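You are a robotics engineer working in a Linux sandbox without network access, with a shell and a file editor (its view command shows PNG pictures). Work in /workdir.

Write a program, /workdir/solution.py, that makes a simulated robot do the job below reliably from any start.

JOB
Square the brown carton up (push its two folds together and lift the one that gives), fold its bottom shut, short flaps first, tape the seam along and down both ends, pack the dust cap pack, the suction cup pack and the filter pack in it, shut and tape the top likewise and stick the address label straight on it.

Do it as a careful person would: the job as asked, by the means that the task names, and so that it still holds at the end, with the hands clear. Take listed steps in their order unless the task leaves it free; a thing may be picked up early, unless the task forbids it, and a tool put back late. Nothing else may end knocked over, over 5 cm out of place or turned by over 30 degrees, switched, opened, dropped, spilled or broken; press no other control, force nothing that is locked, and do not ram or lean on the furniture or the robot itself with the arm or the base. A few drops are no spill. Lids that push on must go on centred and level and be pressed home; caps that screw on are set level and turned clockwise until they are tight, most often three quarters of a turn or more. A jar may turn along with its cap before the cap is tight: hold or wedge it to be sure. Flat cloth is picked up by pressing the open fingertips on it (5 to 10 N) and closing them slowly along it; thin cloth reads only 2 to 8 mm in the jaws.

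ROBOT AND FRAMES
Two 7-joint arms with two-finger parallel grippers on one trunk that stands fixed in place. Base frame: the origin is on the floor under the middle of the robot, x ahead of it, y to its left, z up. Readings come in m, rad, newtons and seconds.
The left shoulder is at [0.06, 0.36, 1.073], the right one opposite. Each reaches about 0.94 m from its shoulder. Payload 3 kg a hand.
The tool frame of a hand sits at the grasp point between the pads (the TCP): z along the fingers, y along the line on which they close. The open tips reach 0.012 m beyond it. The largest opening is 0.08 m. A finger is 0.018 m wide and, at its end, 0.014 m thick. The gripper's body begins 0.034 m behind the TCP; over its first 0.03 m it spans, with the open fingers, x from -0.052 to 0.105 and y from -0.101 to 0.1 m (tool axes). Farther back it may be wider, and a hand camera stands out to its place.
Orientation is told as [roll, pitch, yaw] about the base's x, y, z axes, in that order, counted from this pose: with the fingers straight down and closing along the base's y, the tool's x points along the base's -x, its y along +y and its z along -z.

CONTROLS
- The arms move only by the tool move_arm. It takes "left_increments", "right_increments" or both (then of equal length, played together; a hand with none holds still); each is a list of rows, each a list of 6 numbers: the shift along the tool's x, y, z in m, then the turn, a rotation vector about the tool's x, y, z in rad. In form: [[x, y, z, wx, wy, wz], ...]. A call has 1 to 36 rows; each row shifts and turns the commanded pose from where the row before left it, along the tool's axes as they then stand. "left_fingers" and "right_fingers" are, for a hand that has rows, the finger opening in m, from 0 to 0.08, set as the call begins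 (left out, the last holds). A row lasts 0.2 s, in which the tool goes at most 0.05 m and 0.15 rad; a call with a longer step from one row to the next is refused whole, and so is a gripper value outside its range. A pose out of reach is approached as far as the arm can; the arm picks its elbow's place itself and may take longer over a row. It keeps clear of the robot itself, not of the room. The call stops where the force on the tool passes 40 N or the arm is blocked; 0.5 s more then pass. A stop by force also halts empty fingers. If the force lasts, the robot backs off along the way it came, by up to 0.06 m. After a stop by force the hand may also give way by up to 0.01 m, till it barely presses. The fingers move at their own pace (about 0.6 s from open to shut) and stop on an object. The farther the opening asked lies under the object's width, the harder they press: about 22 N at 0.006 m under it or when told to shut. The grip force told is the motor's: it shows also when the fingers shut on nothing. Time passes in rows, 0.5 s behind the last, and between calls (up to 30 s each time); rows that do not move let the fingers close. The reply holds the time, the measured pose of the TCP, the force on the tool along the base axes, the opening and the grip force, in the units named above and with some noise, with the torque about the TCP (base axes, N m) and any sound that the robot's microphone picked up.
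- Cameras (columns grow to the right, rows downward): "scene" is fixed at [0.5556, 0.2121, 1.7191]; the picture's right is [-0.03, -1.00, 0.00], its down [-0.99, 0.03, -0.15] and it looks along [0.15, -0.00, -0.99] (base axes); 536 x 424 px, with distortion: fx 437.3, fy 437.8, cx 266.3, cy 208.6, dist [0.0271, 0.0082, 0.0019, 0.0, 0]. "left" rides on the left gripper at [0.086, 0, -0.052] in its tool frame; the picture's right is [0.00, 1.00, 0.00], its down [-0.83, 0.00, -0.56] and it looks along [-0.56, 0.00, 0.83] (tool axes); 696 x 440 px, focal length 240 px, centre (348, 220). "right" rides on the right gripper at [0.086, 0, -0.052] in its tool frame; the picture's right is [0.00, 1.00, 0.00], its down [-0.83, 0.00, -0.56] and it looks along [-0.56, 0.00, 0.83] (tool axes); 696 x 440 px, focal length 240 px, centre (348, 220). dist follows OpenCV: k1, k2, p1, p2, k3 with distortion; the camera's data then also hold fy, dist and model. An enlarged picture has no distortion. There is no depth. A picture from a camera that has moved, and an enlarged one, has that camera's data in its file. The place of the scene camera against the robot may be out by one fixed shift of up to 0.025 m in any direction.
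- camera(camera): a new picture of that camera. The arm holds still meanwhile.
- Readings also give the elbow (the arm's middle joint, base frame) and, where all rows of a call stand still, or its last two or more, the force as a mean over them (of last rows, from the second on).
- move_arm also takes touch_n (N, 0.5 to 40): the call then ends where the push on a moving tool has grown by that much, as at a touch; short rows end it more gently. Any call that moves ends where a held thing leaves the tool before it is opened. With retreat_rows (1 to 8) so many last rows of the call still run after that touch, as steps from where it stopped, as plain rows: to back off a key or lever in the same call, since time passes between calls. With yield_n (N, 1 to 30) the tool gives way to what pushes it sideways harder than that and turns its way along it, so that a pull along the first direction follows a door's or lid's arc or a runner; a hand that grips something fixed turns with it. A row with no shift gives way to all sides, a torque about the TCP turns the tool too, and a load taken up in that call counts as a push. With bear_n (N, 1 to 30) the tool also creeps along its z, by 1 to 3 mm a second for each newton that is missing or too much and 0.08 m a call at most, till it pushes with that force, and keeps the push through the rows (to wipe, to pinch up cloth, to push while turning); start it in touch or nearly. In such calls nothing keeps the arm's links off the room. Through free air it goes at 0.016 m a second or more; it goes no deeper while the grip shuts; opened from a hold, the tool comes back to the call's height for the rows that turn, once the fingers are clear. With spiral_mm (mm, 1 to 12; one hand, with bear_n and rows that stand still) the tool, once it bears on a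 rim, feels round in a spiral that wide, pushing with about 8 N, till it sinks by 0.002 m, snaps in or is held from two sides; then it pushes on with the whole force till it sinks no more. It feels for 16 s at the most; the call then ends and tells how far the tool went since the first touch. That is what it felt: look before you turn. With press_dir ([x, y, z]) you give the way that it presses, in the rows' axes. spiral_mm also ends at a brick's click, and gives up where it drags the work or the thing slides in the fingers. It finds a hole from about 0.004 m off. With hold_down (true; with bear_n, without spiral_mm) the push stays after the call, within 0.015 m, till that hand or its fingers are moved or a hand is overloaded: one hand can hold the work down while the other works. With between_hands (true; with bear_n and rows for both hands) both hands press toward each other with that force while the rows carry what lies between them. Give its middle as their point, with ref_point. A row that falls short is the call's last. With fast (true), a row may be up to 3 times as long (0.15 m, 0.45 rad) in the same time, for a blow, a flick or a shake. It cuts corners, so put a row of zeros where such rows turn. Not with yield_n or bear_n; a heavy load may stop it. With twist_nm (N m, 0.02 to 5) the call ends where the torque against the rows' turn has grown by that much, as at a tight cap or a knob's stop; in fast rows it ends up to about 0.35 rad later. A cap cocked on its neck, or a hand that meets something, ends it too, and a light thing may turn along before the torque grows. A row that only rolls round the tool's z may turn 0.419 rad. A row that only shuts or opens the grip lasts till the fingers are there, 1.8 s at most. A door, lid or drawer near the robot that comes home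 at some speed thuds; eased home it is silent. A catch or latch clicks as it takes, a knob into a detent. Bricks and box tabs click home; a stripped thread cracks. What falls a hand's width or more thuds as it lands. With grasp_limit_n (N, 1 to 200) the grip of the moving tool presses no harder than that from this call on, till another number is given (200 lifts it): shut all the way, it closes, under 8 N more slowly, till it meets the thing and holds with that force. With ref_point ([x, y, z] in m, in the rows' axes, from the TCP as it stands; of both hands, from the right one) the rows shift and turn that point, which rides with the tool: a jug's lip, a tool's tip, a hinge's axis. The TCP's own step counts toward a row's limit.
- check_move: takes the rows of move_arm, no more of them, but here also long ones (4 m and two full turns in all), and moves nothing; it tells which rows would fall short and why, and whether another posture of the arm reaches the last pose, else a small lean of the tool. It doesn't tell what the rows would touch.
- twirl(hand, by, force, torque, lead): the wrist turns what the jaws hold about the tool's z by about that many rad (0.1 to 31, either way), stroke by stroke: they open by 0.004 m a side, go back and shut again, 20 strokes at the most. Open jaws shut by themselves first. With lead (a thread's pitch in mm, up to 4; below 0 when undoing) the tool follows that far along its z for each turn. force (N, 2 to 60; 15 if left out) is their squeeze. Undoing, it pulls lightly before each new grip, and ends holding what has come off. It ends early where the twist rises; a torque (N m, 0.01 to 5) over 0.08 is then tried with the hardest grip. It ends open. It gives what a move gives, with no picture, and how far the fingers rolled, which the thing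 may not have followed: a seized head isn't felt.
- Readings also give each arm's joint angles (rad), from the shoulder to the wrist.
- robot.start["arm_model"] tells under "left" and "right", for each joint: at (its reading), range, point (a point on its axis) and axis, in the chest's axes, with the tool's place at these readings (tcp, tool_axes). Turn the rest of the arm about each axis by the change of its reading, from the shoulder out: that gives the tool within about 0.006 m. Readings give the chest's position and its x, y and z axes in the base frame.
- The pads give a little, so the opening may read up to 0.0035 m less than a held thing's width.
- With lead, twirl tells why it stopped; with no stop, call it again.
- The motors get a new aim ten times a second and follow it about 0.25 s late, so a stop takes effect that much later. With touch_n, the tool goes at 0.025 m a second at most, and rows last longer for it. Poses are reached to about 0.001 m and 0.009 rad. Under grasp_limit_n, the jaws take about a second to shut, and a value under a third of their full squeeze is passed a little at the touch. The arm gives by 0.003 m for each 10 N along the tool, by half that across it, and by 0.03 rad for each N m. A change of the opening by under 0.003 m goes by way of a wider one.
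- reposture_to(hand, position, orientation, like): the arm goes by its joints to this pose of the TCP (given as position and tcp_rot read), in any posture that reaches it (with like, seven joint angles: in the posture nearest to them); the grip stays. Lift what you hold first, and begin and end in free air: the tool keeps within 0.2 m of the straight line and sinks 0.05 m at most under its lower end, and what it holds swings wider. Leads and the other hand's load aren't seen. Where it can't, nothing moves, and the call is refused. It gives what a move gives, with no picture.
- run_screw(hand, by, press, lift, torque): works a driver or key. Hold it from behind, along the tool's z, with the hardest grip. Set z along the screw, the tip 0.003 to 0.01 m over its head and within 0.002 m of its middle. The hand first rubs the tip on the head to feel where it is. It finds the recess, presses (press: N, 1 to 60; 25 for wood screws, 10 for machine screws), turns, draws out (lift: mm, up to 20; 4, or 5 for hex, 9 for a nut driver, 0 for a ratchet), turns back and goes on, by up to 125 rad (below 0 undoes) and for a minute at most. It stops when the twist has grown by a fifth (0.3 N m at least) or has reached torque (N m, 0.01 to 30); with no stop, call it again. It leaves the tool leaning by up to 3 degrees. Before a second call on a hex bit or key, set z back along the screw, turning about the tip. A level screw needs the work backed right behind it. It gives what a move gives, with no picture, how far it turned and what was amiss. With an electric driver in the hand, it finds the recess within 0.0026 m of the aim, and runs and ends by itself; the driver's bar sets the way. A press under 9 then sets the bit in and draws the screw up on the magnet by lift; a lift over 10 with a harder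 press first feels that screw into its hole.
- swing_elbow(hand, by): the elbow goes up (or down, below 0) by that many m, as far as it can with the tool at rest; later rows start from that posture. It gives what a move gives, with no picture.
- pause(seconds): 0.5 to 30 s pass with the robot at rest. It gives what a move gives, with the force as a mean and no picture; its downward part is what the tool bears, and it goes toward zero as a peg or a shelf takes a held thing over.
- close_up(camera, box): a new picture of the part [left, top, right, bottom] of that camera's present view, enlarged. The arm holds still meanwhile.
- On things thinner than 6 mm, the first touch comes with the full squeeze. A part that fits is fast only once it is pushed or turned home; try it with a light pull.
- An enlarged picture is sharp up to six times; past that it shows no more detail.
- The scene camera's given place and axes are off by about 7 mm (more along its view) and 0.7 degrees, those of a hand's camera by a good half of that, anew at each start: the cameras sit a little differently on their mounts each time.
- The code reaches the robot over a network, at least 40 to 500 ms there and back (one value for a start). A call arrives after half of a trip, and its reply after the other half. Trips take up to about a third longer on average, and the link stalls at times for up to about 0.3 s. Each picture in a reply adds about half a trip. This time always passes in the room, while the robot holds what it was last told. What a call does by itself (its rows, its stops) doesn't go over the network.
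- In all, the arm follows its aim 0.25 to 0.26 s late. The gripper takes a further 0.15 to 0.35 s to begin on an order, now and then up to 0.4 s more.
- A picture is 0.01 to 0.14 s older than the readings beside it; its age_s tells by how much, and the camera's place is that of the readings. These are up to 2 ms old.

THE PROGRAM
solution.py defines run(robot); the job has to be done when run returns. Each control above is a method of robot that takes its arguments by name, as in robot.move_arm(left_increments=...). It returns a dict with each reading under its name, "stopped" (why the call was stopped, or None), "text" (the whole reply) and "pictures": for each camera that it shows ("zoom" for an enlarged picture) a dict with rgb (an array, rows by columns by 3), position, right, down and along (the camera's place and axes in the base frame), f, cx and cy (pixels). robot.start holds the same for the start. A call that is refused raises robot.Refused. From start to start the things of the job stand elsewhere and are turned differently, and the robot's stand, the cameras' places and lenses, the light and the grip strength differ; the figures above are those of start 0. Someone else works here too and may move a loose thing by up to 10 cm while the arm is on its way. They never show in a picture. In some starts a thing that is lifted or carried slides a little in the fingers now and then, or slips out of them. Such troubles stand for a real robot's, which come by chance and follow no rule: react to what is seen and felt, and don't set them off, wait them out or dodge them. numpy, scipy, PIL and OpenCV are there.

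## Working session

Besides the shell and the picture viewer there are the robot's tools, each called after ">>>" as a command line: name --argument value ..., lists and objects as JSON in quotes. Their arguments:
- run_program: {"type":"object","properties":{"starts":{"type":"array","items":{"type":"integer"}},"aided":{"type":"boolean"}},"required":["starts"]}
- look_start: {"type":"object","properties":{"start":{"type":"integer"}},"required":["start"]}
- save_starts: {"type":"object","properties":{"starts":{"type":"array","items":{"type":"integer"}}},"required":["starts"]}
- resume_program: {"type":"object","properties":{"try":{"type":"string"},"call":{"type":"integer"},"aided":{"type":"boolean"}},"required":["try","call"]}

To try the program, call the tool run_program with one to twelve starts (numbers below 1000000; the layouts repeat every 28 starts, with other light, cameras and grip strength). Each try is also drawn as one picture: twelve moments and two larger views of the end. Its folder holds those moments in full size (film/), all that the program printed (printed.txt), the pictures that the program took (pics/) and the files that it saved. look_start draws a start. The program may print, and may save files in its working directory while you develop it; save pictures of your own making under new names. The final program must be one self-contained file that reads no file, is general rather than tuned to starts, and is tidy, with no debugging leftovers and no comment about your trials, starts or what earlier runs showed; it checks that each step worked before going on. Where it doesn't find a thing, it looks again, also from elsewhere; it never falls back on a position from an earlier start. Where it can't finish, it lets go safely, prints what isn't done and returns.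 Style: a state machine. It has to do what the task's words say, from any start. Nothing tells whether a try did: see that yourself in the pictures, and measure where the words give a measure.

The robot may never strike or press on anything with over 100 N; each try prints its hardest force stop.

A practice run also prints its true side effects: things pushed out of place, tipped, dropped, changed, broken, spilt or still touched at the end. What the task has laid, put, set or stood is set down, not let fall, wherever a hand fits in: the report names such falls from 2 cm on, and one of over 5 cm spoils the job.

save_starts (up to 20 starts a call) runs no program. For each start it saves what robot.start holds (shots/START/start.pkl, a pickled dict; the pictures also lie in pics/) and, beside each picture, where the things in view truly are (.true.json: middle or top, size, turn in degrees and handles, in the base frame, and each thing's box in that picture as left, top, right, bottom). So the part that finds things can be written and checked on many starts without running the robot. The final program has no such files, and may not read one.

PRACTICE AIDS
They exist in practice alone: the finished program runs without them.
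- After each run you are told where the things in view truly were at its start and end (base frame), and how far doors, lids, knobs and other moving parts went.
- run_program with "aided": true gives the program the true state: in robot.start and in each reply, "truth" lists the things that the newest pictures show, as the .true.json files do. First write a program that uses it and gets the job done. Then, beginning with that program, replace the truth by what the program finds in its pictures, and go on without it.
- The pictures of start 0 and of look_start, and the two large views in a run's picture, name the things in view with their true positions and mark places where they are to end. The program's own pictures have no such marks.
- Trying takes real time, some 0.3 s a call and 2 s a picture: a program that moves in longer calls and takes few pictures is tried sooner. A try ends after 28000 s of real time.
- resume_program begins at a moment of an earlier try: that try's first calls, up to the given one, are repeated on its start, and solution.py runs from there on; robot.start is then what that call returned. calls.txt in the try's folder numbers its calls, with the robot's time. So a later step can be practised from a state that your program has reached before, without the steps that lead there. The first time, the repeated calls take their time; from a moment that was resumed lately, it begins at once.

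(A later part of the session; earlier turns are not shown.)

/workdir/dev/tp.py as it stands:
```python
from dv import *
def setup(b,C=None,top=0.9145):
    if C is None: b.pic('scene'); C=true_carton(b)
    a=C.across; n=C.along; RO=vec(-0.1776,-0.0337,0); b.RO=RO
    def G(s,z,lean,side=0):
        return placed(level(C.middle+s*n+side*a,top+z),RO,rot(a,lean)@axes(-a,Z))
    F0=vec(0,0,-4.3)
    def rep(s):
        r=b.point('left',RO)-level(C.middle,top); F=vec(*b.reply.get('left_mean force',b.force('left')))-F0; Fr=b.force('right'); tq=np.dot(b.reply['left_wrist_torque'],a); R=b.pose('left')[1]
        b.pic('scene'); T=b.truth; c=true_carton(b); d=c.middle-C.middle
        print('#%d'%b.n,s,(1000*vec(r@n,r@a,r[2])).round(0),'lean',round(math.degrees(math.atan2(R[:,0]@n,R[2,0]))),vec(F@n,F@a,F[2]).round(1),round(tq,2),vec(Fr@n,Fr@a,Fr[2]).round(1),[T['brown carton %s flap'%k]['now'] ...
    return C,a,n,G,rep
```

>>> resume_program --try "058_start10" --call 164 --aided true

```text
start 10: the program ran to its end; ended at 370 s after 7 calls; force stops 0; side effects: spares carton back bottom is still touched; tape gun is still touched; picture: runs/061_start10/film.png
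truly, at the start (base frame, m): dust cap pack middle [0.645, 0.002, 0.76], turned -34.0 degrees; brown carton inside top [0.602, 0.356, 0.818], turned -89.0 degrees; suction cup pack middle [0.82, -0.082, 0.758], turned 80.0 degrees; filter pack middle [0.662, -0.128, 0.756], turned 153.0 degrees; address label middle [0.866, 0.04, 0.815], turned -85.0 degrees; brown carton left bottom flap middle [0.561, 0.391, 0.748], turned to 0.0 degrees (shut 90.0, open 0.0); brown carton left wall middle [0.644, 0.392, 0.748], turned to 2.0 degrees (shut 90.0, open 0.0); brown carton front bottom flap middle [0.558, 0.356, 0.742], turned to 0.0 degrees (shut 90.0, open 0.0); brown carton left top flap middle [0.726, 0.393, 0.748], turned to 0.0 degrees (shut 90.0, open 0.0); brown carton front top flap middle [0.73, 0.358, 0.742], turned to 0.0 degrees (shut 90.0, open 0.0); brown carton back bottom flap middle [0.56, 0.206, 0.751], turned to 0.0 degrees (shut 90.0, open 0.0); brown carton back wall middle [0.646, 0.207, 0.751], turned to 178.0 degrees (shut 90.0, open 0.0); brown carton right bottom flap middle [0.564, 0.171, 0.744], turned to -0.0 degrees (shut 90.0, open 0.0); brown carton right wall middle [0.647, 0.172, 0.744], turned to 2.0 degrees (shut 90.0, open 0.0); brown carton back top flap middle [0.732, 0.208, 0.751], turned to 0.0 degrees (shut 90.0, open 0.0); brown carton right top flap middle [0.729, 0.173, 0.744], turned to -0.0 degrees (shut 90.0, open 0.0)
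truly, at the end (base frame, m): brown carton middle [0.587, 0.231, 0.864], turned -147.0 degrees; dust cap pack middle [0.58, -0.169, 0.76], turned 90.0 degrees; brown carton inside top [0.629, 0.166, 0.906], turned -147.0 degrees; suction cup pack middle [0.82, -0.082, 0.758], turned 80.0 degrees; filter pack middle [0.662, -0.128, 0.756], turned 153.0 degrees; address label middle [0.866, 0.04, 0.815], turned -85.0 degrees; brown carton back bottom flap middle [0.651, 0.134, 0.912], turned to 90.3 degrees (shut 90.0, open 0.0); red tape gun middle [0.63, 0.222, 1.105], turned -148.0 degrees; brown carton left bottom flap middle [0.691, 0.207, 0.908], turned to 90.0 degrees (shut 90.0, open 0.0); brown carton back wall middle [0.671, 0.102, 0.864], turned to 89.7 degrees (shut 90.0, open 0.0); brown carton left wall middle [0.723, 0.228, 0.864], turned to 90.3 degrees (shut 90.0, open 0.0); brown carton front bottom flap middle [0.608, 0.199, 0.912], turned to 90.2 degrees (shut 90.0, open 0.0); brown carton right bottom flap middle [0.567, 0.127, 0.908], turned to 90.0 degrees (shut 90.0, open 0.0); brown carton back top flap middle [0.671, 0.103, 0.778], turned to 1.0 degrees (shut 90.0, open 0.0); brown carton left top flap middle [0.723, 0.228, 0.781], turned to 0.0 degrees (shut 90.0, open 0.0); brown carton right wall middle [0.535, 0.106, 0.864], turned to 90.3 degrees (shut 90.0, open 0.0)
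truly, parts that move: brown carton left bottom flap turns from 90 (shut) to 0 (open) degrees: 0 at the start, 0 to 123.5 on the way, 90 at the end; brown carton left wall turns from 90 (shut) to 0 (open) degrees: 2 at the start, 2 to 134.1 on the way, 90.3 at the end; brown carton front bottom flap turns from 90 (shut) to 0 (open) degrees: 0 at the start, 0 to 90.3 on the way, 90.2 at the end; brown carton left top flap turns from 90 (shut) to 0 (open) degrees: 0 at the start, 0 to 0 on the way, 0 at the end; brown carton front top flap turns from 90 (shut) to 0 (open) degrees: 0 at the start, -0.2 to 5.9 on the way, 3.3 at the end; brown carton back bottom flap turns from 90 (shut) to 0 (open) degrees: 0 at the start, 0 to 90.3 on the way, 90.3 at the end; brown carton back wall turns from 90 (shut) to 0 (open) degrees: 178 at the start, 45.9 to 178 on the way, 89.7 at the end; brown carton right bottom flap turns from 90 (shut) to 0 (open) degrees: -0 at the start, -0 to 114.3 on the way, 90 at the end
#4 [ 0. 47. 11.] 20 [0.6 0.1 6.9] -0.11
#5 [28. 47. 11.] 21 [-0.8 -0.3  7.7] 0.22
calls 7
```

```bash
cd /workdir; ls; ls src dev; cat solution.py; wc -l src/* dev/*.py
```

```text
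dev
last.sh
pics
runs
shots
solution.py
src
start0
view
dev:
__pycache__
dry.py
dv.py
k1.py
k2.py
k3.py
kin.py
lay.py
lib.py
long1.py
long2.py
mont.py
scan1.py
short1.py
sq1.py
sq2.py
sq3.py
stand1.py
t1.py
t2.py
tape1.py
tape2.py
tape3.py
tp.py

src:
a_core.py
c_moves.py
d_things.py
import sys; sys.path.insert(0,'/workdir/dev')
from tp import *
@dev
def run(b):
    b.loud=True
    b.pic('scene'); C=true_carton(b); n=C.along; a=C.across; RO=vec(-0.1776,-0.0337,0)
    G=lambda s,z,lean,side=0: placed(C.at(s,side,0.0505+z),RO,rot(a,lean)@axes(-a,Z))
    b.go('left',G(0.0,0.05,20,0.045),G(0.0,0.025,20,0.045),step=0.02); b.go('left',G(0.0,0.013,20,0.045),step=0.003)
    b.shift('left',0*n,hold=20,bear_n=7,press=-Z); b.trace(C,RO)
    b.shift('left',0.03*n,step=0.002,hold=3,bear_n=7,press=-Z); b.trace(C,RO)
    b.shift('left',0.03*Z,step=0.003); b.around(b.point('left',RO),0.2,'a1')
  233 src/a_core.py
  221 src/c_moves.py
   51 src/d_things.py
   35 dev/dry.py
   67 dev/dv.py
   14 dev/k1.py
   13 dev/k2.py
   14 dev/k3.py
   55 dev/kin.py
   19 dev/lay.py
  177 dev/lib.py
   24 dev/long1.py
   29 dev/long2.py
   14 dev/mont.py
   15 dev/scan1.py
   24 dev/short1.py
   33 dev/sq1.py
   34 dev/sq2.py
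   29 dev/sq3.py
   27 dev/stand1.py
   18 dev/t1.py
   25 dev/t2.py
   25 dev/tape1.py
   29 dev/tape2.py
   29 dev/tape3.py
   12 dev/tp.py
 1266 total
```

```bash
cd /workdir; cat src/a_core.py
```

```text
import math
import re

import cv2
import numpy as np
from scipy.optimize import least_squares
from scipy.spatial.transform import Rotation

X, Y, Z = np.eye(3)
HANDS = ('left', 'right')
SIDE = {'left': 1, 'right': -1}
SHOULDER = {'left': np.array([0.06, 0.36, 1.073]), 'right': np.array([0.06, -0.36, 1.073])}
FINGERS_DOWN = np.diag([-1.0, 1.0, -1.0])
TABLE = 0.74


# ---------------------------------------------------------------- geometry

def vec(*values):
    return np.array(values, float)


def unit(v):
    return np.asarray(v, float) / np.linalg.norm(v)


def sin(degrees):
    return math.sin(math.radians(degrees))


def cos(degrees):
    return math.cos(math.radians(degrees))


def rot(axis, degrees):
    return Rotation.from_rotvec(unit(axis) * math.radians(degrees)).as_matrix()


def heading(degrees):
    return vec(cos(degrees), sin(degrees), 0)


def bearing(v):
    return math.degrees(math.atan2(v[1], v[0]))


def wrap(angle, middle=0.0, period=360.0):
    return (angle - middle + period / 2) % period - period / 2 + middle


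def level(p, z):
    return vec(p[0], p[1], z)


def down(yaw=0.0):
    return rot(Z, yaw) @ FINGERS_DOWN


def axes(z, x):
    """The tool's axes with its z along z and its x as near to x as can be."""
    z = unit(z)
    x = unit(x - z * np.dot(x, z))
    return np.column_stack([x, np.cross(z, x), z])


def placed(point, local, R):
    """The tool pose with axes R that brings the tool's point `local` to `point`."""
    return point - R @ local, R


def tilt_and_yaw(hand, R):
    """Splits a tool orientation into a tilt and a yaw within the range of that hand's wrist."""
    axis = np.cross(-Z, R[:, 2])
    size = np.linalg.norm(axis)
    tilt = axis / size * math.atan2(size, -R[2, 2]) if size > 1e-9 else np.zeros(3)
    upright = Rotation.from_rotvec(-tilt).as_matrix() @ R
    return np.r_[tilt, math.radians(wrap(bearing(-upright[:, 0]), -50 if hand == 'left' else 70))]


def from_tilt_and_yaw(w):
    return Rotation.from_rotvec(w[:3]).as_matrix() @ down(math.degrees(w[3]))


class Block:
    """A box that stands on the table; its size is length (along its yaw), width and height."""

    def __init__(self, middle, yaw, size):
        self.middle, self.yaw, self.size = level(middle, TABLE + size[2] / 2), yaw, np.array(size, float)
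        self.along = heading(yaw)
        self.across = np.cross(Z, self.along)

    def at(self, along=0.0, across=0.0, up=0.0):
        return self.middle + along * self.along + across * self.across + up * Z

    def outline(self):
        steps = (-0.5, -0.25, 0, 0.25, 0.5)
        return np.array([self.at(a * self.size[0], b * self.size[1]) for a in steps for b in steps if 0.5 in (abs(a), abs(b))])

    def distance(self, points):
        """From the nearest of the points to the box; below zero inside."""
        local = (points - self.middle) @ rot(Z, self.yaw)
        beyond = np.c_[abs(local[:, :2]), local[:, 2]] - self.size / 2
        return float((np.linalg.norm(np.maximum(beyond, 0), axis=1) + np.minimum(beyond.max(axis=1), 0)).min())


# ---------------------------------------------------------------- the arms

BODY = np.array([(side * x, y, z) for side in (-1, 1) for x, z in ((0.021, -0.034), (0.031, -0.075), (0.03, -0.108))
                 for y in np.linspace(-0.102, 0.102, 13)]
                + [(x, y, z) for y in (-0.018, 0, 0.018)
                   for x, z in ((-0.054, -0.045), (-0.054, -0.085), (0.076, -0.062), (0.095, -0.049), (0.11, -0.069))]
                + [(0.046 * cos(a), 0.046 * sin(a), z) for a in range(0, 360, 30) for z in (-0.11, -0.16)])


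def hand_points(pose, opening):
    """Points on the outside of a hand at this pose."""
    fingers = [(x, side * (opening / 2 + y), z) for x in (-0.009, 0.009) for side in (-1, 1)
               for y, z in ((0, 0.012), (0.0145, 0.012), (0.016, -0.01), (0.026, -0.022))]
    return pose[0] + np.vstack([BODY, fingers]) @ pose[1].T


def reach_left(hand, pose):
    """How much farther the arm could stretch at this pose; below zero also where the wrist cannot turn so far."""
    p, R = pose
    wrist = p - 0.2104 * R[:, 2] - SHOULDER[hand]
    depth = wrist @ R[:, 2]
    stretch = math.hypot(np.linalg.norm(wrist - depth * R[:, 2]) - 0.088, depth)
    yaw = math.degrees(tilt_and_yaw(hand, R)[3]) - bearing(wrist)
    return 0.715 - stretch if abs(yaw + 45 * SIDE[hand]) < 145 else -1.0


class Trouble(Exception):
    """A step did not go as planned."""


class Arms:
    """Moves the hands through poses (position, axes) given in the base frame."""

    def __init__(self, robot):
        self.robot = robot
        self.reply = robot.start
        self.heard = ''

    def call(self, name, **arguments):
        try:
            reply = getattr(self.robot, name)(**arguments)
        except self.robot.Refused as refusal:
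            raise Trouble(f'{name} was refused: {refusal}')
        if 'left_position' in reply:
            self.reply = reply
        self.heard += ' '.join(re.findall(r'heard: (.*)', reply['text']))
        return reply

    def pose(self, hand):
        turn = Rotation.from_euler('xyz', self.reply[hand + '_tcp_rot']).as_matrix()
        return vec(*self.reply[hand + '_position']), turn @ FINGERS_DOWN

    def point(self, hand, local):
        p, R = self.pose(hand)
        return p + R @ local

    def force(self, hand):
        return vec(*self.reply[hand + '_wrist_force'])

    def gap(self, hand):
        return self.reply[hand + '_finger_gap']

    def _rows(self, ways, step, turn):
        """Rows of equal number for all hands; None in a pose keeps that part of the pose before."""
        now = {hand: self.pose(hand) for hand in ways}
        rows = {hand: [] for hand in ways}
        for i in range(max(map(len, ways.values()))):
            legs, count = {}, 1
            for hand, way in ways.items():
                p0, R0 = now[hand]
                p1, R1 = way[i] if i < len(way) else (None, None)
                p1, R1 = p0 if p1 is None else p1, R0 if R1 is None else R1
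                w0, w1 = tilt_and_yaw(hand, R0), tilt_and_yaw(hand, R1)
                if np.trace(R0.T @ R1) > 1:
                    w1[3] = wrap(w1[3], w0[3], 2 * math.pi)
                swing = np.linalg.norm(w1[:3] - w0[:3])
                angle = math.hypot(swing, abs(w1[3] - w0[3]) + swing * min(1, np.linalg.norm(w0[:3] + w1[:3]) / 4))
                count = max(count, math.ceil(np.linalg.norm(p1 - p0) / step - 0.05), math.ceil(angle / turn - 0.05))
                legs[hand] = p0, p1, w0, w1
            for hand, (p0, p1, w0, w1) in legs.items():
                for k in range(1, count + 1):
                    p, R = p0 + (p1 - p0) * k / count, from_tilt_and_yaw(w0 + (w1 - w0) * k / count)
                    before, turned = now[hand]
                    rows[hand].append([*(turned.T @ (p - before)), *Rotation.from_matrix(turned.T @ R).as_rotvec()])
                    now[hand] = p, R
        return rows

    def move(self, ways, fingers=None, step=0.04, turn=0.13, hold=0, press=None, **options):
        """Plays the ways {hand: [pose, ...]} together; tells whether a touch ended them.

        `press` is the direction of bear_n in the base frame."""
        rows = self._rows(ways, step, turn)
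        rows = {hand: np.array(r + [[0.0] * 6] * hold).tolist() for hand, r in rows.items()}
        first = next(iter(rows))
        for i in range(0, len(rows[first]), 36):
            arguments = {hand + '_increments': r[i:i + 36] for hand, r in rows.items()}
            if fingers is not None and i == 0:
                arguments.update({hand + '_fingers': fingers[hand] if isinstance(fingers, dict) else fingers
                                  for hand in rows})
            if press is not None:
                arguments['press_dir'] = (self.pose(first)[1].T @ unit(press)).tolist()
            reply = self.call('move_arm', **arguments, **options)
            if reply['stopped']:
                if 'touch_n' in options and 'as was asked' in reply['stopped']:
                    return True
                raise Trouble(reply['stopped'])
            for metres, radians in re.findall(r'short by ([\d.]+) m and ([\d.]+) rad', reply['text']):
                if float(metres) > 0.006 or float(radians) > 0.04:
                    raise Trouble('a pose was out of reach')
        return False

    def go(self, hand, *way, **options):
        return self.move({hand: list(way)}, **options)

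    def shift(self, hand, by, **options):
        return self.go(hand, (self.pose(hand)[0] + by, None), **options)

    def shift_both(self, by, **options):
        return self.move({hand: [(self.pose(hand)[0] + by(hand), None)] for hand in HANDS}, **options)

    def grip(self, hand, opening, rows=5, **options):
        self.go(hand, (None, None), fingers=opening, hold=rows - 1, **options)

    def reposture(self, hand, pose, like):
        turn = Rotation.from_matrix(pose[1] @ FINGERS_DOWN).as_euler('xyz')
        reply = self.call('reposture_to', hand=hand, position=pose[0].tolist(), orientation=turn.tolist(), like=list(like))
        if reply['stopped']:
            raise Trouble(reply['stopped'])
```

```bash
cd /workdir; cat src/c_moves.py; cat src/d_things.py
```

```text
# ---------------------------------------------------------------- handling the carton

LONG, SHORT, WALL, FLAP, CARD = 0.2235, 0.153, 0.097, 0.075, 0.004
SHORT_CREASE, LONG_CREASE = 0.0445, 0.0485
ON_FLAPS, ON_END, ON_BOTTOM = TABLE + 0.1235, TABLE + 0.1135, TABLE + 0.0505

ASKEW = 25

TIP = vec(0, 0, 0.012)
UPPER_EDGE, LOWER_EDGE = vec(-0.009, 0, 0.012), vec(0.009, 0, 0.012)
ROLLER = vec(-0.1866, -0.032, 0)


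class Carton:
    """The squared carton: the middle of its walls, and the level direction along its long walls."""

    def __init__(self, middle, yaw):
        self.middle, self.yaw = np.array(middle, float), yaw
        self.along = heading(yaw)
        self.across = np.cross(Z, self.along)

    def at(self, along=0.0, across=0.0, up=0.0):
        return self.middle + along * self.along + across * self.across + up * Z


def side_axes(hand, across, toward, slant):
    """A hand at its side of the carton, pointing along `toward` and inward, its camera outside."""
    outward = SIDE[hand] * across
    return axes(toward * sin(slant) - outward * cos(slant), outward)


def both(pose_of, values):
    """The ways of both hands through pose_of(hand, value)."""
    return {hand: [pose_of(hand, value) for value in values] for hand in HANDS}


def sweep(first, last, step):
    return np.linspace(first, last, max(1, math.ceil(abs(last - first) / step)) + 1)[1:]


class Handling(Arms):

    def carry(self, carton, goal, tip, grip=(0.0, 0.0)):
        """Squeezes the long walls between both hands and sets the carton down at the goal.

        On the way it is tipped away from the robot by `tip` degrees. `grip` is where it is held: along, up."""
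        lean = -55 if tip else -10

        def grasp(hand, spread, lean=lean, rise=0.0):
            toward = -Z * cos(lean) - carton.along * sin(lean)
            point = carton.at(grip[0], SIDE[hand] * (SHORT / 2 + CARD / 2 + spread), grip[1] + rise)
            return placed(point, UPPER_EDGE, side_axes(hand, carton.across, toward, 42))

        self.move({h: [grasp(h, 0.06, lean / 2, 0.14), grasp(h, 0.035, rise=0.04), grasp(h, 0.018)] for h in HANDS}, fingers=0.04)
        self.move(both(grasp, [0.003]), step=0.003)
        squeeze = dict(bear_n=7, between_hands=True)
        self.shift_both(lambda h: 0 * Z, hold=10, **squeeze)
        held = {hand: self.pose(hand) for hand in HANDS}

        def carried(hand, state):
            middle, yaw, angle = state
            turn = rot(Z, yaw - carton.yaw) @ rot(carton.across, angle)
            return middle + turn @ (held[hand][0] - carton.middle), turn @ held[hand][1]

        high = TABLE + 0.18 if tip else carton.middle[2] + 0.015
        way = [(level(carton.middle, high), carton.yaw, 0)]
        way += [(level(carton.middle + s * (goal.middle - carton.middle), high),
                 carton.yaw + s * (goal.yaw - carton.yaw), tip * s) for s in sweep(0, 1, 1 / 15)]
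        self.move(both(carried, way + [(goal.at(up=0.008), goal.yaw, tip)]), step=0.015, **squeeze)
        for up in (0.003, 0.001, -0.001, -0.003, -0.005, -0.007):
            self.move(both(carried, [(goal.at(up=up), goal.yaw, tip)]), step=0.001, hold=3, **squeeze)
            if self.force('left')[2] + self.force('right')[2] > 2:
                break
        self.shift_both(lambda h: SIDE[h] * 0.012 * goal.across, step=0.003)
        self.shift_both(lambda h: SIDE[h] * 0.03 * goal.across + 0.09 * Z)

    def fold_short_flaps(self, carton):
        """Each hand bends one short flap in well past level, so that it springs back less."""
        def pose(hand, angle, reach=0.04, gap=0.0):
            outward, lean = SIDE[hand] * carton.along, np.interp(angle, [20, 90], [0, 15])
            R = axes(-Z * cos(lean) - outward * sin(lean), SIDE[hand] * carton.across)
            flap, normal = Z * cos(angle) - outward * sin(angle), outward * cos(angle) + Z * sin(angle)
            gap += CARD / 2 + 0.007 * abs(sin(angle - 90 + lean))
            point = carton.at(SIDE[hand] * LONG / 2, 0, SHORT_CREASE) + reach * flap + gap * normal
            return placed(point, vec(0, -0.047 * np.sign(R[:, 1] @ outward), 0.012), R)

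        self.move({h: [(level(self.pose(h)[0], carton.middle[2] + 0.19), None), pose(h, 0, 0.14, 0.014), pose(h, 0, 0.045, 0.014)]
                   for h in HANDS}, fingers=0.08)
        self.move(both(pose, sweep(-5, 124, 5)))
        self.call('pause', seconds=6)
        self.move(both(pose, sweep(124, 55, 8)))
        self.shift_both(lambda h: 0.09 * Z)
        self.dbg('short')

    def fold_long_flaps(self, carton, left_angle, along):
        """The left hand keeps the short flaps down until the right long flap covers them, then folds the other.

        The right hand ends on the seam, `along` from the middle, and keeps both flaps shut."""
        def pose(hand, angle, reach=0.055, gap=0.0, slant=43):
            outward = SIDE[hand] * carton.across
            flap, normal = Z * cos(angle) - outward * sin(angle), outward * cos(angle) + Z * sin(angle)
            R = side_axes(hand, rot(Z, -ASKEW if hand == 'right' else 0) @ carton.across, -Z, slant)
            gap += CARD / 2 + (0.009 * abs(normal @ R[:, 0]) if reach < FLAP else 0)
            point = carton.at(along - 0.012, SIDE[hand] * SHORT / 2, LONG_CREASE) + reach * flap + gap * normal
            return placed(point, TIP + vec(0, -0.014 * np.sign(R[:, 1] @ carton.along), 0), R)

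        def on_edge(angle, gap=0.0):
            return pose('right', angle, FLAP, gap, 50)

        def holding(up):
            return placed(carton.at(0, 0.05, SHORT_CREASE + CARD / 2 + up), UPPER_EDGE, side_axes('left', carton.across, -Z, 102))

        self.go('right', pose('right', 0, 0.11, 0.025), on_edge(0, 0.02), fingers=0.002)
        self.go('left', holding(0.13), holding(0.045), fingers=0.08)
        self.go('left', holding(-0.002), step=0.004)
        self.go('right', on_edge(0, -0.002), step=0.003)
        self.shift('right', 0 * Z, hold=5, bear_n=10, press=-Z)
        for first in (0, 15):
            offset = self.pose('right')[0] - on_edge(first)[0]
            self.go('right', *[(on_edge(a)[0] + offset, None) for a in sweep(first, first + 15, 2)],
                    bear_n=10, press=-Z * cos(first + 15) - carton.across * sin(first + 15))
        self.dbg('edge')
        self.go('left', holding(0.125), step=0.015)
        self.go('left', pose('left', left_angle, 0.115, 0.035), pose('left', left_angle, gap=0.015), fingers=0.03)
        self.go('right', *[pose('right', a, np.interp(a, [32, 62], [FLAP, 0.06]), 0, np.interp(a, [32, 62], [50, 43]))
                           for a in sweep(32, 90, 3)])
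        self.shift('right', 0 * Z, hold=6, bear_n=12, press=-Z, hold_down=True)
        self.dbg('right down')
        self.go('left', *[pose('left', a) for a in sweep(left_angle - 5, 92, 4)], hold=2)
        self.shift('left', 0 * Z, hold=6, bear_n=15, press=-Z, hold_down=True)
        self.dbg('left down')
        to_seam = (carton.middle - self.point('right', LOWER_EDGE)) @ carton.across
        self.shift('right', to_seam * carton.across, step=0.003, hold=2, bear_n=5, press=-Z, fingers=0.05)
        self.shift('right', 0 * Z, hold=8, bear_n=13, press=-Z, hold_down=True)
        self.shift('left', 0.02 * Z, step=0.004)
        self.shift('left', 0.1 * Z + 0.12 * carton.across)
        self.dbg('seam')

    def open_left_flap(self, carton):
        """Bends the left long flap outward to make room for a hand; the right hand steadies the carton."""
        def hook(angle, reach=0.055, gap=0.0):
            flap, normal = Z * cos(angle) + carton.across * sin(angle), Z * sin(angle) - carton.across * cos(angle)
            point = carton.at(-0.02, SHORT / 2, LONG_CREASE) + reach * flap + (CARD / 2 + gap) * normal
            return placed(point, LOWER_EDGE, side_axes('left', carton.across, -Z, 70))

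        def pinch(up):
            return carton.at(-0.03, -SHORT / 2, LONG_CREASE + FLAP + up), down(carton.yaw)

        self.move({'left': [hook(0, 0.13, 0.018), hook(0, 0.055, 0.018)], 'right': [pinch(0.05), pinch(-0.012)]}, fingers=0.03)
        self.grip('right', 0.0)
        self.shift('right', 0 * Z, hold=5, bear_n=6, press=-Z, hold_down=True)
        self.go('left', *[hook(a) for a in sweep(-10, 85, 5)])
        self.call('pause', seconds=5)
        self.go('left', *[hook(a) for a in sweep(85, 35, 10)], hook(35, 0.1, 0.04))
        self.grip('right', 0.03, 3)
        self.shift_both(lambda h: 0.08 * Z + (h == 'left') * 0.12 * carton.across)

    def lower_into(self, carton, along, roll, height):
        """Sets the held pack down in the carton, with the hand rolled toward the far end and its camera over the open flap."""
        R = rot(carton.across, -roll) @ rot(carton.along, 10) @ axes(-Z, carton.across)
        end = level(carton.at(along, 0.001 + 0.004 * roll / 35), height)
        lead = 0.01 * roll / 35 * carton.along
        way = [(level(end + lead, 0.97), R), (level(end + lead, 0.85), R), (level(end, 0.835), R)]
        self.go('left', (level(self.pose('left')[0], 1.0), None), (level(end, 1.02), R))
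        self.go('left', way[0])
        self.go('left', *way[1:], step=0.008)
        self.dbg('in')
        self.go('left', (end, R), step=0.002, touch_n=3)
        self.rep('down', ['left'])
        self.grip('left', self.gap('left') + 0.01, 4)
        self.go('left', *way[::-1], step=0.015)

    def lay_tape(self, carton, roller):
        """Runs the gun up the near wall, along the seam and down the far wall, and cuts the tape there.

        `roller` is the place of the gun's roller in the left tool frame. The right hand starts on the seam."""
        ahead, top = carton.along, LONG_CREASE + CARD / 2

        def gun(along, up, lean, across=0.0):
            return placed(carton.at(along, across, top + up), roller, rot(carton.across, lean) @ axes(-carton.across, Z))

        def where():
            offset = self.point('left', roller) - carton.at(up=top)
            return offset @ ahead, offset[2]

        def roll(along, up, lean, normal, newtons, rows=0, **options):
            """Rolls on while pressing on a face; `normal` is 0 for the top and -90 or 90 for the walls."""
            self.go('left', gun(along, up, lean), step=0.004, turn=0.03, hold=rows, bear_n=newtons,
                    press=-Z * cos(normal) - ahead * sin(normal), **options)
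            self.trace(carton, roller)

        def round_edge(first, leans):
            for normal, lean in zip((first + 15, first + 45, first + 75), leans):
                along, up = where()
                roll(along + 0.0085 * cos(normal), up - 0.0085 * sin(normal), lean, normal, 4.5, 2)

        self.go('left', gun(0, 0.05, -10, 0.18), gun(-0.15, 0.04, -15), gun(-0.145, -0.055, -15), turn=0.1)
        self.go('left', gun(-0.127, -0.055, -15), step=0.003)
        roll(-0.127, -0.055, -15, -90, 5, 14)
        near = where()[0]
        roll(near, -0.005, -15, -90, 5)
        round_edge(-90, (-15, -15, -15))
        roll(-0.085, where()[1], -15, 0, 8, 4, hold_down=True)
        self.shift('right', 0.025 * Z, step=0.005)
        self.shift('right', -0.065 * carton.across, step=0.02)
        self.shift('right', -0.021 * Z, step=0.004)
        self.shift('right', 0 * Z, hold=8, bear_n=14, press=-Z, hold_down=True)
        for along, lean in ((-0.03, 5), (0.04, 25), (near + 0.235, 45)):
            roll(along, where()[1], lean, 0, 7)
        round_edge(0, (48, 51, 54))
        roll(where()[0], -0.06, 54, 90, 4.5)
        for lean in (42, 37, 32, 27):
            roll(where()[0], -0.06, lean, 90, 4, 3)
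            if 'snap' in self.heard:
                break
        self.go('left', gun(where()[0] + 0.025, -0.055, lean), step=0.005)
        self.go('left', gun(0.15, 0.06, 30), gun(0.05, 0.08, 0, 0.22), step=0.025)
        self.shift('right', 0.02 * Z, step=0.005)
        self.shift('right', 0.12 * Z - 0.1 * carton.across - 0.1 * X)


# ---------------------------------------------------------------- choosing grasps

PACKS = {'dust cap pack': (0.085, 0.052, 0.04), 'suction cup pack': (0.08, 0.05, 0.036), 'filter pack': (0.09, 0.048, 0.032)}


class Grasp:
    """A grasp of a pack across its width, from above: pitched about the closing line, rolled about the pack's length."""

    def __init__(self, hand, pack, flip, pitch=0, roll=0, slide=0.0):
        self.hand, self.flip, self.pitch, self.slide = hand, flip, pitch, slide
        self.depth = 0.002 + 0.0003 * abs(roll) + 0.0001 * abs(pitch)
        self.opening = min(0.08, pack.size[1] + 0.018 + 0.0005 * abs(roll))
        self.effort = abs(pitch) / 30 + abs(roll) / 15 + abs(slide) / 0.04
        p, R = self.on(pack)
        self.pose = p, rot(pack.along, roll) @ R

    def on(self, pack):
        """The tool's pose once the pack, at this place, lies true between the pads."""
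        yaw = pack.yaw + self.flip
        p = pack.at(up=pack.size[2] / 2 - self.depth) - self.slide * heading(yaw)
        return p, rot(np.cross(Z, heading(yaw)), self.pitch) @ down(yaw)

    def cost(self, pose, obstacles):
        """Low for a plain grasp with room to spare; None if the hand cannot take this pose."""
        reach = min(reach_left(self.hand, pose), reach_left(self.hand, (pose[0] + 0.05 * Z, pose[1])))
        if reach < 0.005:
            return None
        points = hand_points(pose, self.opening)
        room = min([points[:, 2].min() - TABLE] + [block.distance(points) for block in obstacles])
        return None if room < 0.004 else self.effort + 150 * max(0, 0.013 - room) + 30 * max(0, 0.02 - reach)


def cheapest(options):
    """Of pairs (cost or None, choice), the choice that costs least."""
    options = [option for option in options if option[0] is not None]
    return min(options, key=lambda option: option[0])[1] if options else None


def plain_grasp(pack, obstacles, slide=0.0):
    """An upright grasp by the left hand, fit for setting the pack into the carton."""
    grasps = [Grasp('left', pack, flip, slide=slide) for flip in (0, 180)]
    return cheapest((grasp.cost(grasp.pose, obstacles), grasp) for grasp in grasps)


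def any_grasps(pack, obstacles):
    grasps = [Grasp(hand, pack, flip, pitch, roll, slide) for hand in HANDS for flip in (0, 180)
              for pitch in (0, -12, 12, -24, 24, -35, 35) for roll in (0, -10, 10, -20, 20) for slide in (0, -0.02, 0.02)]
    rated = [(grasp.cost(grasp.pose, obstacles), grasp) for grasp in grasps]
    return [grasp for cost, grasp in sorted((r for r in rated if r[0] is not None), key=lambda r: r[0])]
```

```bash
cd /workdir; cat dev/dv.py dev/tp.py; cat dev/sq2.py dev/sq3.py
```

```text
import sys, glob
sys.path.insert(0,'/workdir/dev')
for _f in sorted(glob.glob('/workdir/src/[a-y]_*.py')): exec(compile(open(_f).read(),_f,'exec'))
import lib
np.set_printoptions(precision=4, suppress=True, linewidth=160)
class Dev(Handling):
    loud=False
    def __init__(s, robot):
        super().__init__(robot); s.truth={}; s.n=0; s.note(robot.start); s.sc=None
    def note(s,r):
        for t in r.get('truth',[]) or []: s.truth[t['name']]=t
    def call(s,name,**kw):
        r=super().call(name,**kw); s.n+=1; s.note(r)
        for l in r['text'].split('\n'):
            if 'out of reach' in l: print('#%d'%s.n,l[:10],l[l.find('('):][:160])
            if 'heard' in l and (s.loud or 'rip' not in l): print('   #%d'%s.n,l[:80])
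        return r
    def rep(s,tag,hands=HANDS,t=False):
        print('#%d'%s.n,tag,*[f"{h[0].upper()}{s.pose(h)[0]} F{s.force(h)}"+(f" T{s.reply[h+'_wrist_torque']} g{s.gap(h)}" if t else '') for h in hands],*[l[:100] for l in s.reply['text'].split('\n') if 'sound' in l or 'hear' in l])
    def ang(s,tag=''):
        print('#%d'%s.n,tag,' '.join('%s=%s'%(''.join(w[0] for w in n.split()[2:]),t['now']) for n,t in sorted(s.truth.items()) if 'now' in t and ('flap' in n or 'left' in n)),
              *[f"{n.split()[-2][0]}{t['centre']}" for n,t in sorted(s.truth.items()) if n.endswith('wall') or n=='brown carton'], s.truth.get('brown carton',{}).get('yaw'), s.truth.get('brown carton',{}).get('tilt'))
    def dbg(s,tag):
        keep=s.reply; F=[s.force(h) for h in HANDS]; snd=[l[:60] for l in s.reply['text'].split('\n') if 'hear' in l]; s.pic('scene'); T=s.truth; c=true_carton(s)
        print('#%d'%s.n,tag,'F',*[vec(f@c.along,f@c.across,f[2]).round(1) for f in F],' '.join('%s=%s'%(''.join(w[0] for w in n.split()[2:]),t['now']) for n,t in sorted(T.items()) if 'now' in t and ('flap' in n or 'left' in n)),c.middle.round(3),round(c.yaw,1),*snd)
    def trace(s,C,RO):
        r=s.point('left',RO)-C.at(up=0.0505); F=vec(*s.reply.get('left_mean force',s.force('left')))+4.3*Z; R=s.pose('left')[1]; n,a=C.along,C.across
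        print('#%d'%s.n,(1000*vec(r@n,r@a,r[2])).round(0),round(math.degrees(math.atan2(R[:,0]@n,R[2,0]))),vec(F@n,F@a,F[2]).round(1),round(np.dot(s.reply['left_wrist_torque'],a),2),*[l[6:40] for l in s.reply['text'].split('\n') if 'heard' in l])
    def pic(s,cam,name=None):
        p=s.call('camera',camera=cam)['pictures'][cam]
        if cam=='scene': s.sc=p
        if name: lib.save(name,p['rgb'])
        return p
    def around(s,p,size,name,cam='scene'):
        if cam=='scene': c=s.sc or s.pic('scene')
        else:
            q,R=s.pose(cam); c=dict(position=q+R@vec(.086,0,-.052),right=R@Y,down=R@vec(-.827,0,-.5625),along=R@vec(-.5625,0,.827),f=240.,cx=348.,cy=220.)
        u,v=lib.project(c,np.array(p,float)); k=c['f']*size/2/np.dot(np.array(p)-c['position'],c['along'])
        W,H=(536,424) if cam=='scene' else (696,440)
        z=s.call('close_up',camera=cam,box=[int(x) for x in (max(0,u-k*W/H),max(0,v-k),min(W,u+k*W/H),min(H,v+k))])['pictures']['zoom']
        lib.save(name,z['rgb']); return z
def dev(f):
    def run(robot):
        b=Dev(robot)
        try: f(b)
        except Trouble as e:
            print('TROUBLE',e,[l[:300] for l in b.reply['text'].split('\n') if 'reach' in l]); b.rep('at',t=True); b.ang(); b.pic('scene','zz')
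        print('calls',b.n)
    return run
def movepack(b,name,to,yaw=0):
    t=b.truth[name]; c=np.array(t['centre']); y=wrap(t['yaw'],45,180); z=0.74+t['size'][2]-0.016
    b.go('right',(level(c,.86),down(y)),(level(c,z),None),fingers=0.08); b.grip('right',0.0)
    b.go('right',(level(c,.86),None),(level(to,.86),down(yaw)),(level(to,z+.001),None)); b.grip('right',0.08,3); b.shift('right',0.1*Z)
def true_carton(b):
    T=b.truth; g=lambda *ks: next((np.array(T[k]['centre']) for k in ks if k in T),None)
    f,k,l,r=g('brown carton'),g('brown carton back wall'),g('brown carton left wall'),g('brown carton right wall')
    if l is not None and r is not None and abs(l[2]-r[2])<.1: return Carton((l+r)/2,wrap(bearing(l-r),0,180))
    return Carton((f+k)/2,wrap(bearing(f-k)-90,0,180))
def take_gun(b,c,yaw):
    u=heading(yaw); gp=c-0.045*u-0.019*np.cross(Z,u)
    b.go('left',(level(gp,.95),down(yaw)),(level(gp,.8),None),fingers=0.05); b.go('left',(level(gp,.77),None))
    b.grip('left',0.0,8); b.shift('left',0.1*Z,step=0.02)
def take_gun2(b,lift=0.1):
    g=b.truth['red tape gun']; c=vec(*g['centre']); yaw=g['yaw']; way=1 if g['tilt']<90 else -1
    u=heading(yaw); gp=c-(0.045 if way>0 else 0.075)*u-way*0.019*np.cross(Z,u)
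    b.go('left',(level(gp,.9),down(yaw)),(level(gp,.82),None),fingers=0.05); b.go('left',(level(gp,.77 if way>0 else .767),None),step=0.02)
    b.grip('left',0.0,8); b.shift('left',lift*Z,step=0.02); return way
from dv import *
def setup(b,C=None,top=0.9145):
    if C is None: b.pic('scene'); C=true_carton(b)
    a=C.across; n=C.along; RO=vec(-0.1776,-0.0337,0); b.RO=RO
    def G(s,z,lean,side=0):
        return placed(level(C.middle+s*n+side*a,top+z),RO,rot(a,lean)@axes(-a,Z))
    F0=vec(0,0,-4.3)
    def rep(s):
        r=b.point('left',RO)-level(C.middle,top); F=vec(*b.reply.get('left_mean force',b.force('left')))-F0; Fr=b.force('right'); tq=np.dot(b.reply['left_wrist_torque'],a); R=b.pose('left')[1]
        b.pic('scene'); T=b.truth; c=true_carton(b); d=c.middle-C.middle
        print('#%d'%b.n,s,(1000*vec(r@n,r@a,r[2])).round(0),'lean',round(math.degrees(math.atan2(R[:,0]@n,R[2,0]))),vec(F@n,F@a,F[2]).round(1),round(tq,2),vec(Fr@n,Fr@a,Fr[2]).round(1),[T['brown carton %s flap'%k]['now'] for k in ('back bottom','front bottom')],(1000*vec(d@n,d@a)).round(0),round(c.yaw-C.yaw,1))
    return C,a,n,G,rep
import sys; sys.path.insert(0,'/workdir/dev')
from dv import *
@dev
def run(b):
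    b.go('left',(vec(0.5,0.5,1.0),down(0)))
    movepack(b,'dust cap pack',[0.58,-0.17],90)
    t=b.truth['brown carton inside']; yaw=t['yaw']; e=heading(yaw); n=np.cross(Z,e)
    c=level(np.array(t['top'])+0.042*n,0.74)
    Q=rot(Z,yaw+90); RR=Q@rot(X,42)@down(-90); EDGE=vec(0,0.04,0.0115)
    L=lambda p,tilt: placed(p,EDGE,Q@rot(X,-tilt)@down())
    def rep(s): print(s,b.point('left',EDGE),b.force('left'),b.force('right'),b.truth['brown carton left wall']['now'],b.truth['brown carton right wall']['centre'])
    fl=c-0.11*e; fr=c+0.26*e
    b.move(dict(left=[L(fl-0.012*e+0.1*Z,10),L(fl-0.012*e+0.012*Z,10)],right=[(fr+0.025*e+0.15*Z,RR),(fr+0.025*e+0.025*Z,RR)]),fingers=dict(left=0.08,right=0.04))
    for h in HANDS:
        b.shift(h,-0.016*Z,step=0.001,touch_n=2); b.shift(h,(0.001 if h=='left' else 0.003)*Z)
    b.shift_both(lambda h: 0.026*e if h=='left' else -0.011*e,step=0.003)
    arc=lambda th: 0.22*(-e*cos(th)+Z*sin(th))
    rep(0); th0=0; tilt=lambda th: np.interp(th,[0,30,50,85],[10,20,20,4])
    def to(th):
        nonlocal th0
        p=b.point('left',EDGE); F=b.force('left')@unit(arc(th0)); want=np.interp(th,[16,28,80,90],[20,9,7,5])
        fix=-unit(arc(th))*np.clip(0.0006*(want-F),-.004,.004); k=max(3,int(abs(th-th0)/2))
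        b.go('left',*[L(p+arc(th0+(th-th0)*s)-arc(th0)+s*fix,tilt(th0+(th-th0)*s)) for s in np.arange(1,k+1)/k]); th0=th
    for th in (1,3,6,9,12,15,19,24,30,38,46,54,62,70,78): to(th)
    if b.truth['brown carton left wall']['now']<70: return
    print(b.pose('right')[0]); b.shift('left',0*Z,hold=5,bear_n=8,press=-arc(80))
    b.shift('right',0.1*e+0.1*Z); b.shift('right',0.1*e+0.1*Z); rep('away'); th0=83
    for th in (95,107,116,123,112,100,90):
        p=b.point('left',EDGE)
        b.go('left',*[L(p+arc(a)-arc(th0),4) for a in np.linspace(th0,th,int(abs(th-th0)/1.5)+2)[1:]],hold=3,bear_n=6.5,press=-arc((th+th0)/2)); th0=th; rep('to %d'%th)
    b.shift('left',0.02*Z,step=0.002,hold=5); rep('off')
    b.shift('left',0.03*Z-0.15*e)
    b.around(c+0.15*e+0.08*Z,0.45,'a3'); b.ang()
    print(b.truth.get('carton leaflet'))
import sys; sys.path.insert(0,'/workdir/dev')
from dv import *
@dev
def run(b):
    b.pic('scene'); e=heading(-89); Q=rot(Z,1);EDGE=vec(0,0.04,0.0115)
    L=lambda p,tilt: placed(p,EDGE,Q@rot(X,-tilt)@down())
    def rep(s): print(s,b.point('left',EDGE),b.force('left'),b.truth['brown carton left wall']['now'],b.truth['brown carton right wall']['centre'])
    arc=lambda th: 0.22*(-e*cos(th)+Z*sin(th))
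    th0=126
    b.shift('left',arc(132)-arc(126),step=0.003); th0=132
    b.call('pause',seconds=30); rep('hold')
    for th in (120,105,90):
        p=b.point('left',EDGE)
        b.go('left',*[L(p+arc(a)-arc(th0),4) for a in np.linspace(th0,th,int(abs(th-th0)/1.5)+2)[1:]],hold=3,bear_n=3,press=-arc((th+th0)/2)); th0=th
        rep('to %d'%th)
    b.shift('left',0.012*Z,step=0.001); b.shift('left',0.05*Z); rep('free')
    # stand it up
    T=b.truth; K=(np.array(T['brown carton right wall']['centre'])+T['brown carton left wall']['centre'])/2
    n=heading(T['brown carton inside']['yaw']+90); a=np.cross(Z,n)
    def both(c,n,lean,w):
        a=np.cross(Z,n); d=-Z*cos(lean)-n*sin(lean)
        return {h:placed(c+SIDE[h]*w*a,TIP,side_axes(h,a,d)) for h in HANDS}
    def seq(*ps): return {h:[p[h] for p in ps] for h in HANDS}
    c=K+0.02*Z
    b.move(seq(both(c+0.1*Z-0.05*n,n,-40,0.2),both(c,n,-65,0.13),both(c,n,-65,0.095)),fingers=0.04); b.rep('near'); b.ang()
    b.move(seq(both(c,n,-65,0.079)),step=0.003); b.rep('close')
    for h in HANDS: print(b.point(h,TIP))
    b.move(seq(both(c,n,-65,0.072)),step=0.001,hold=3); b.rep('close',t=True); b.ang()
    b.around(K,0.5,'a1')
```

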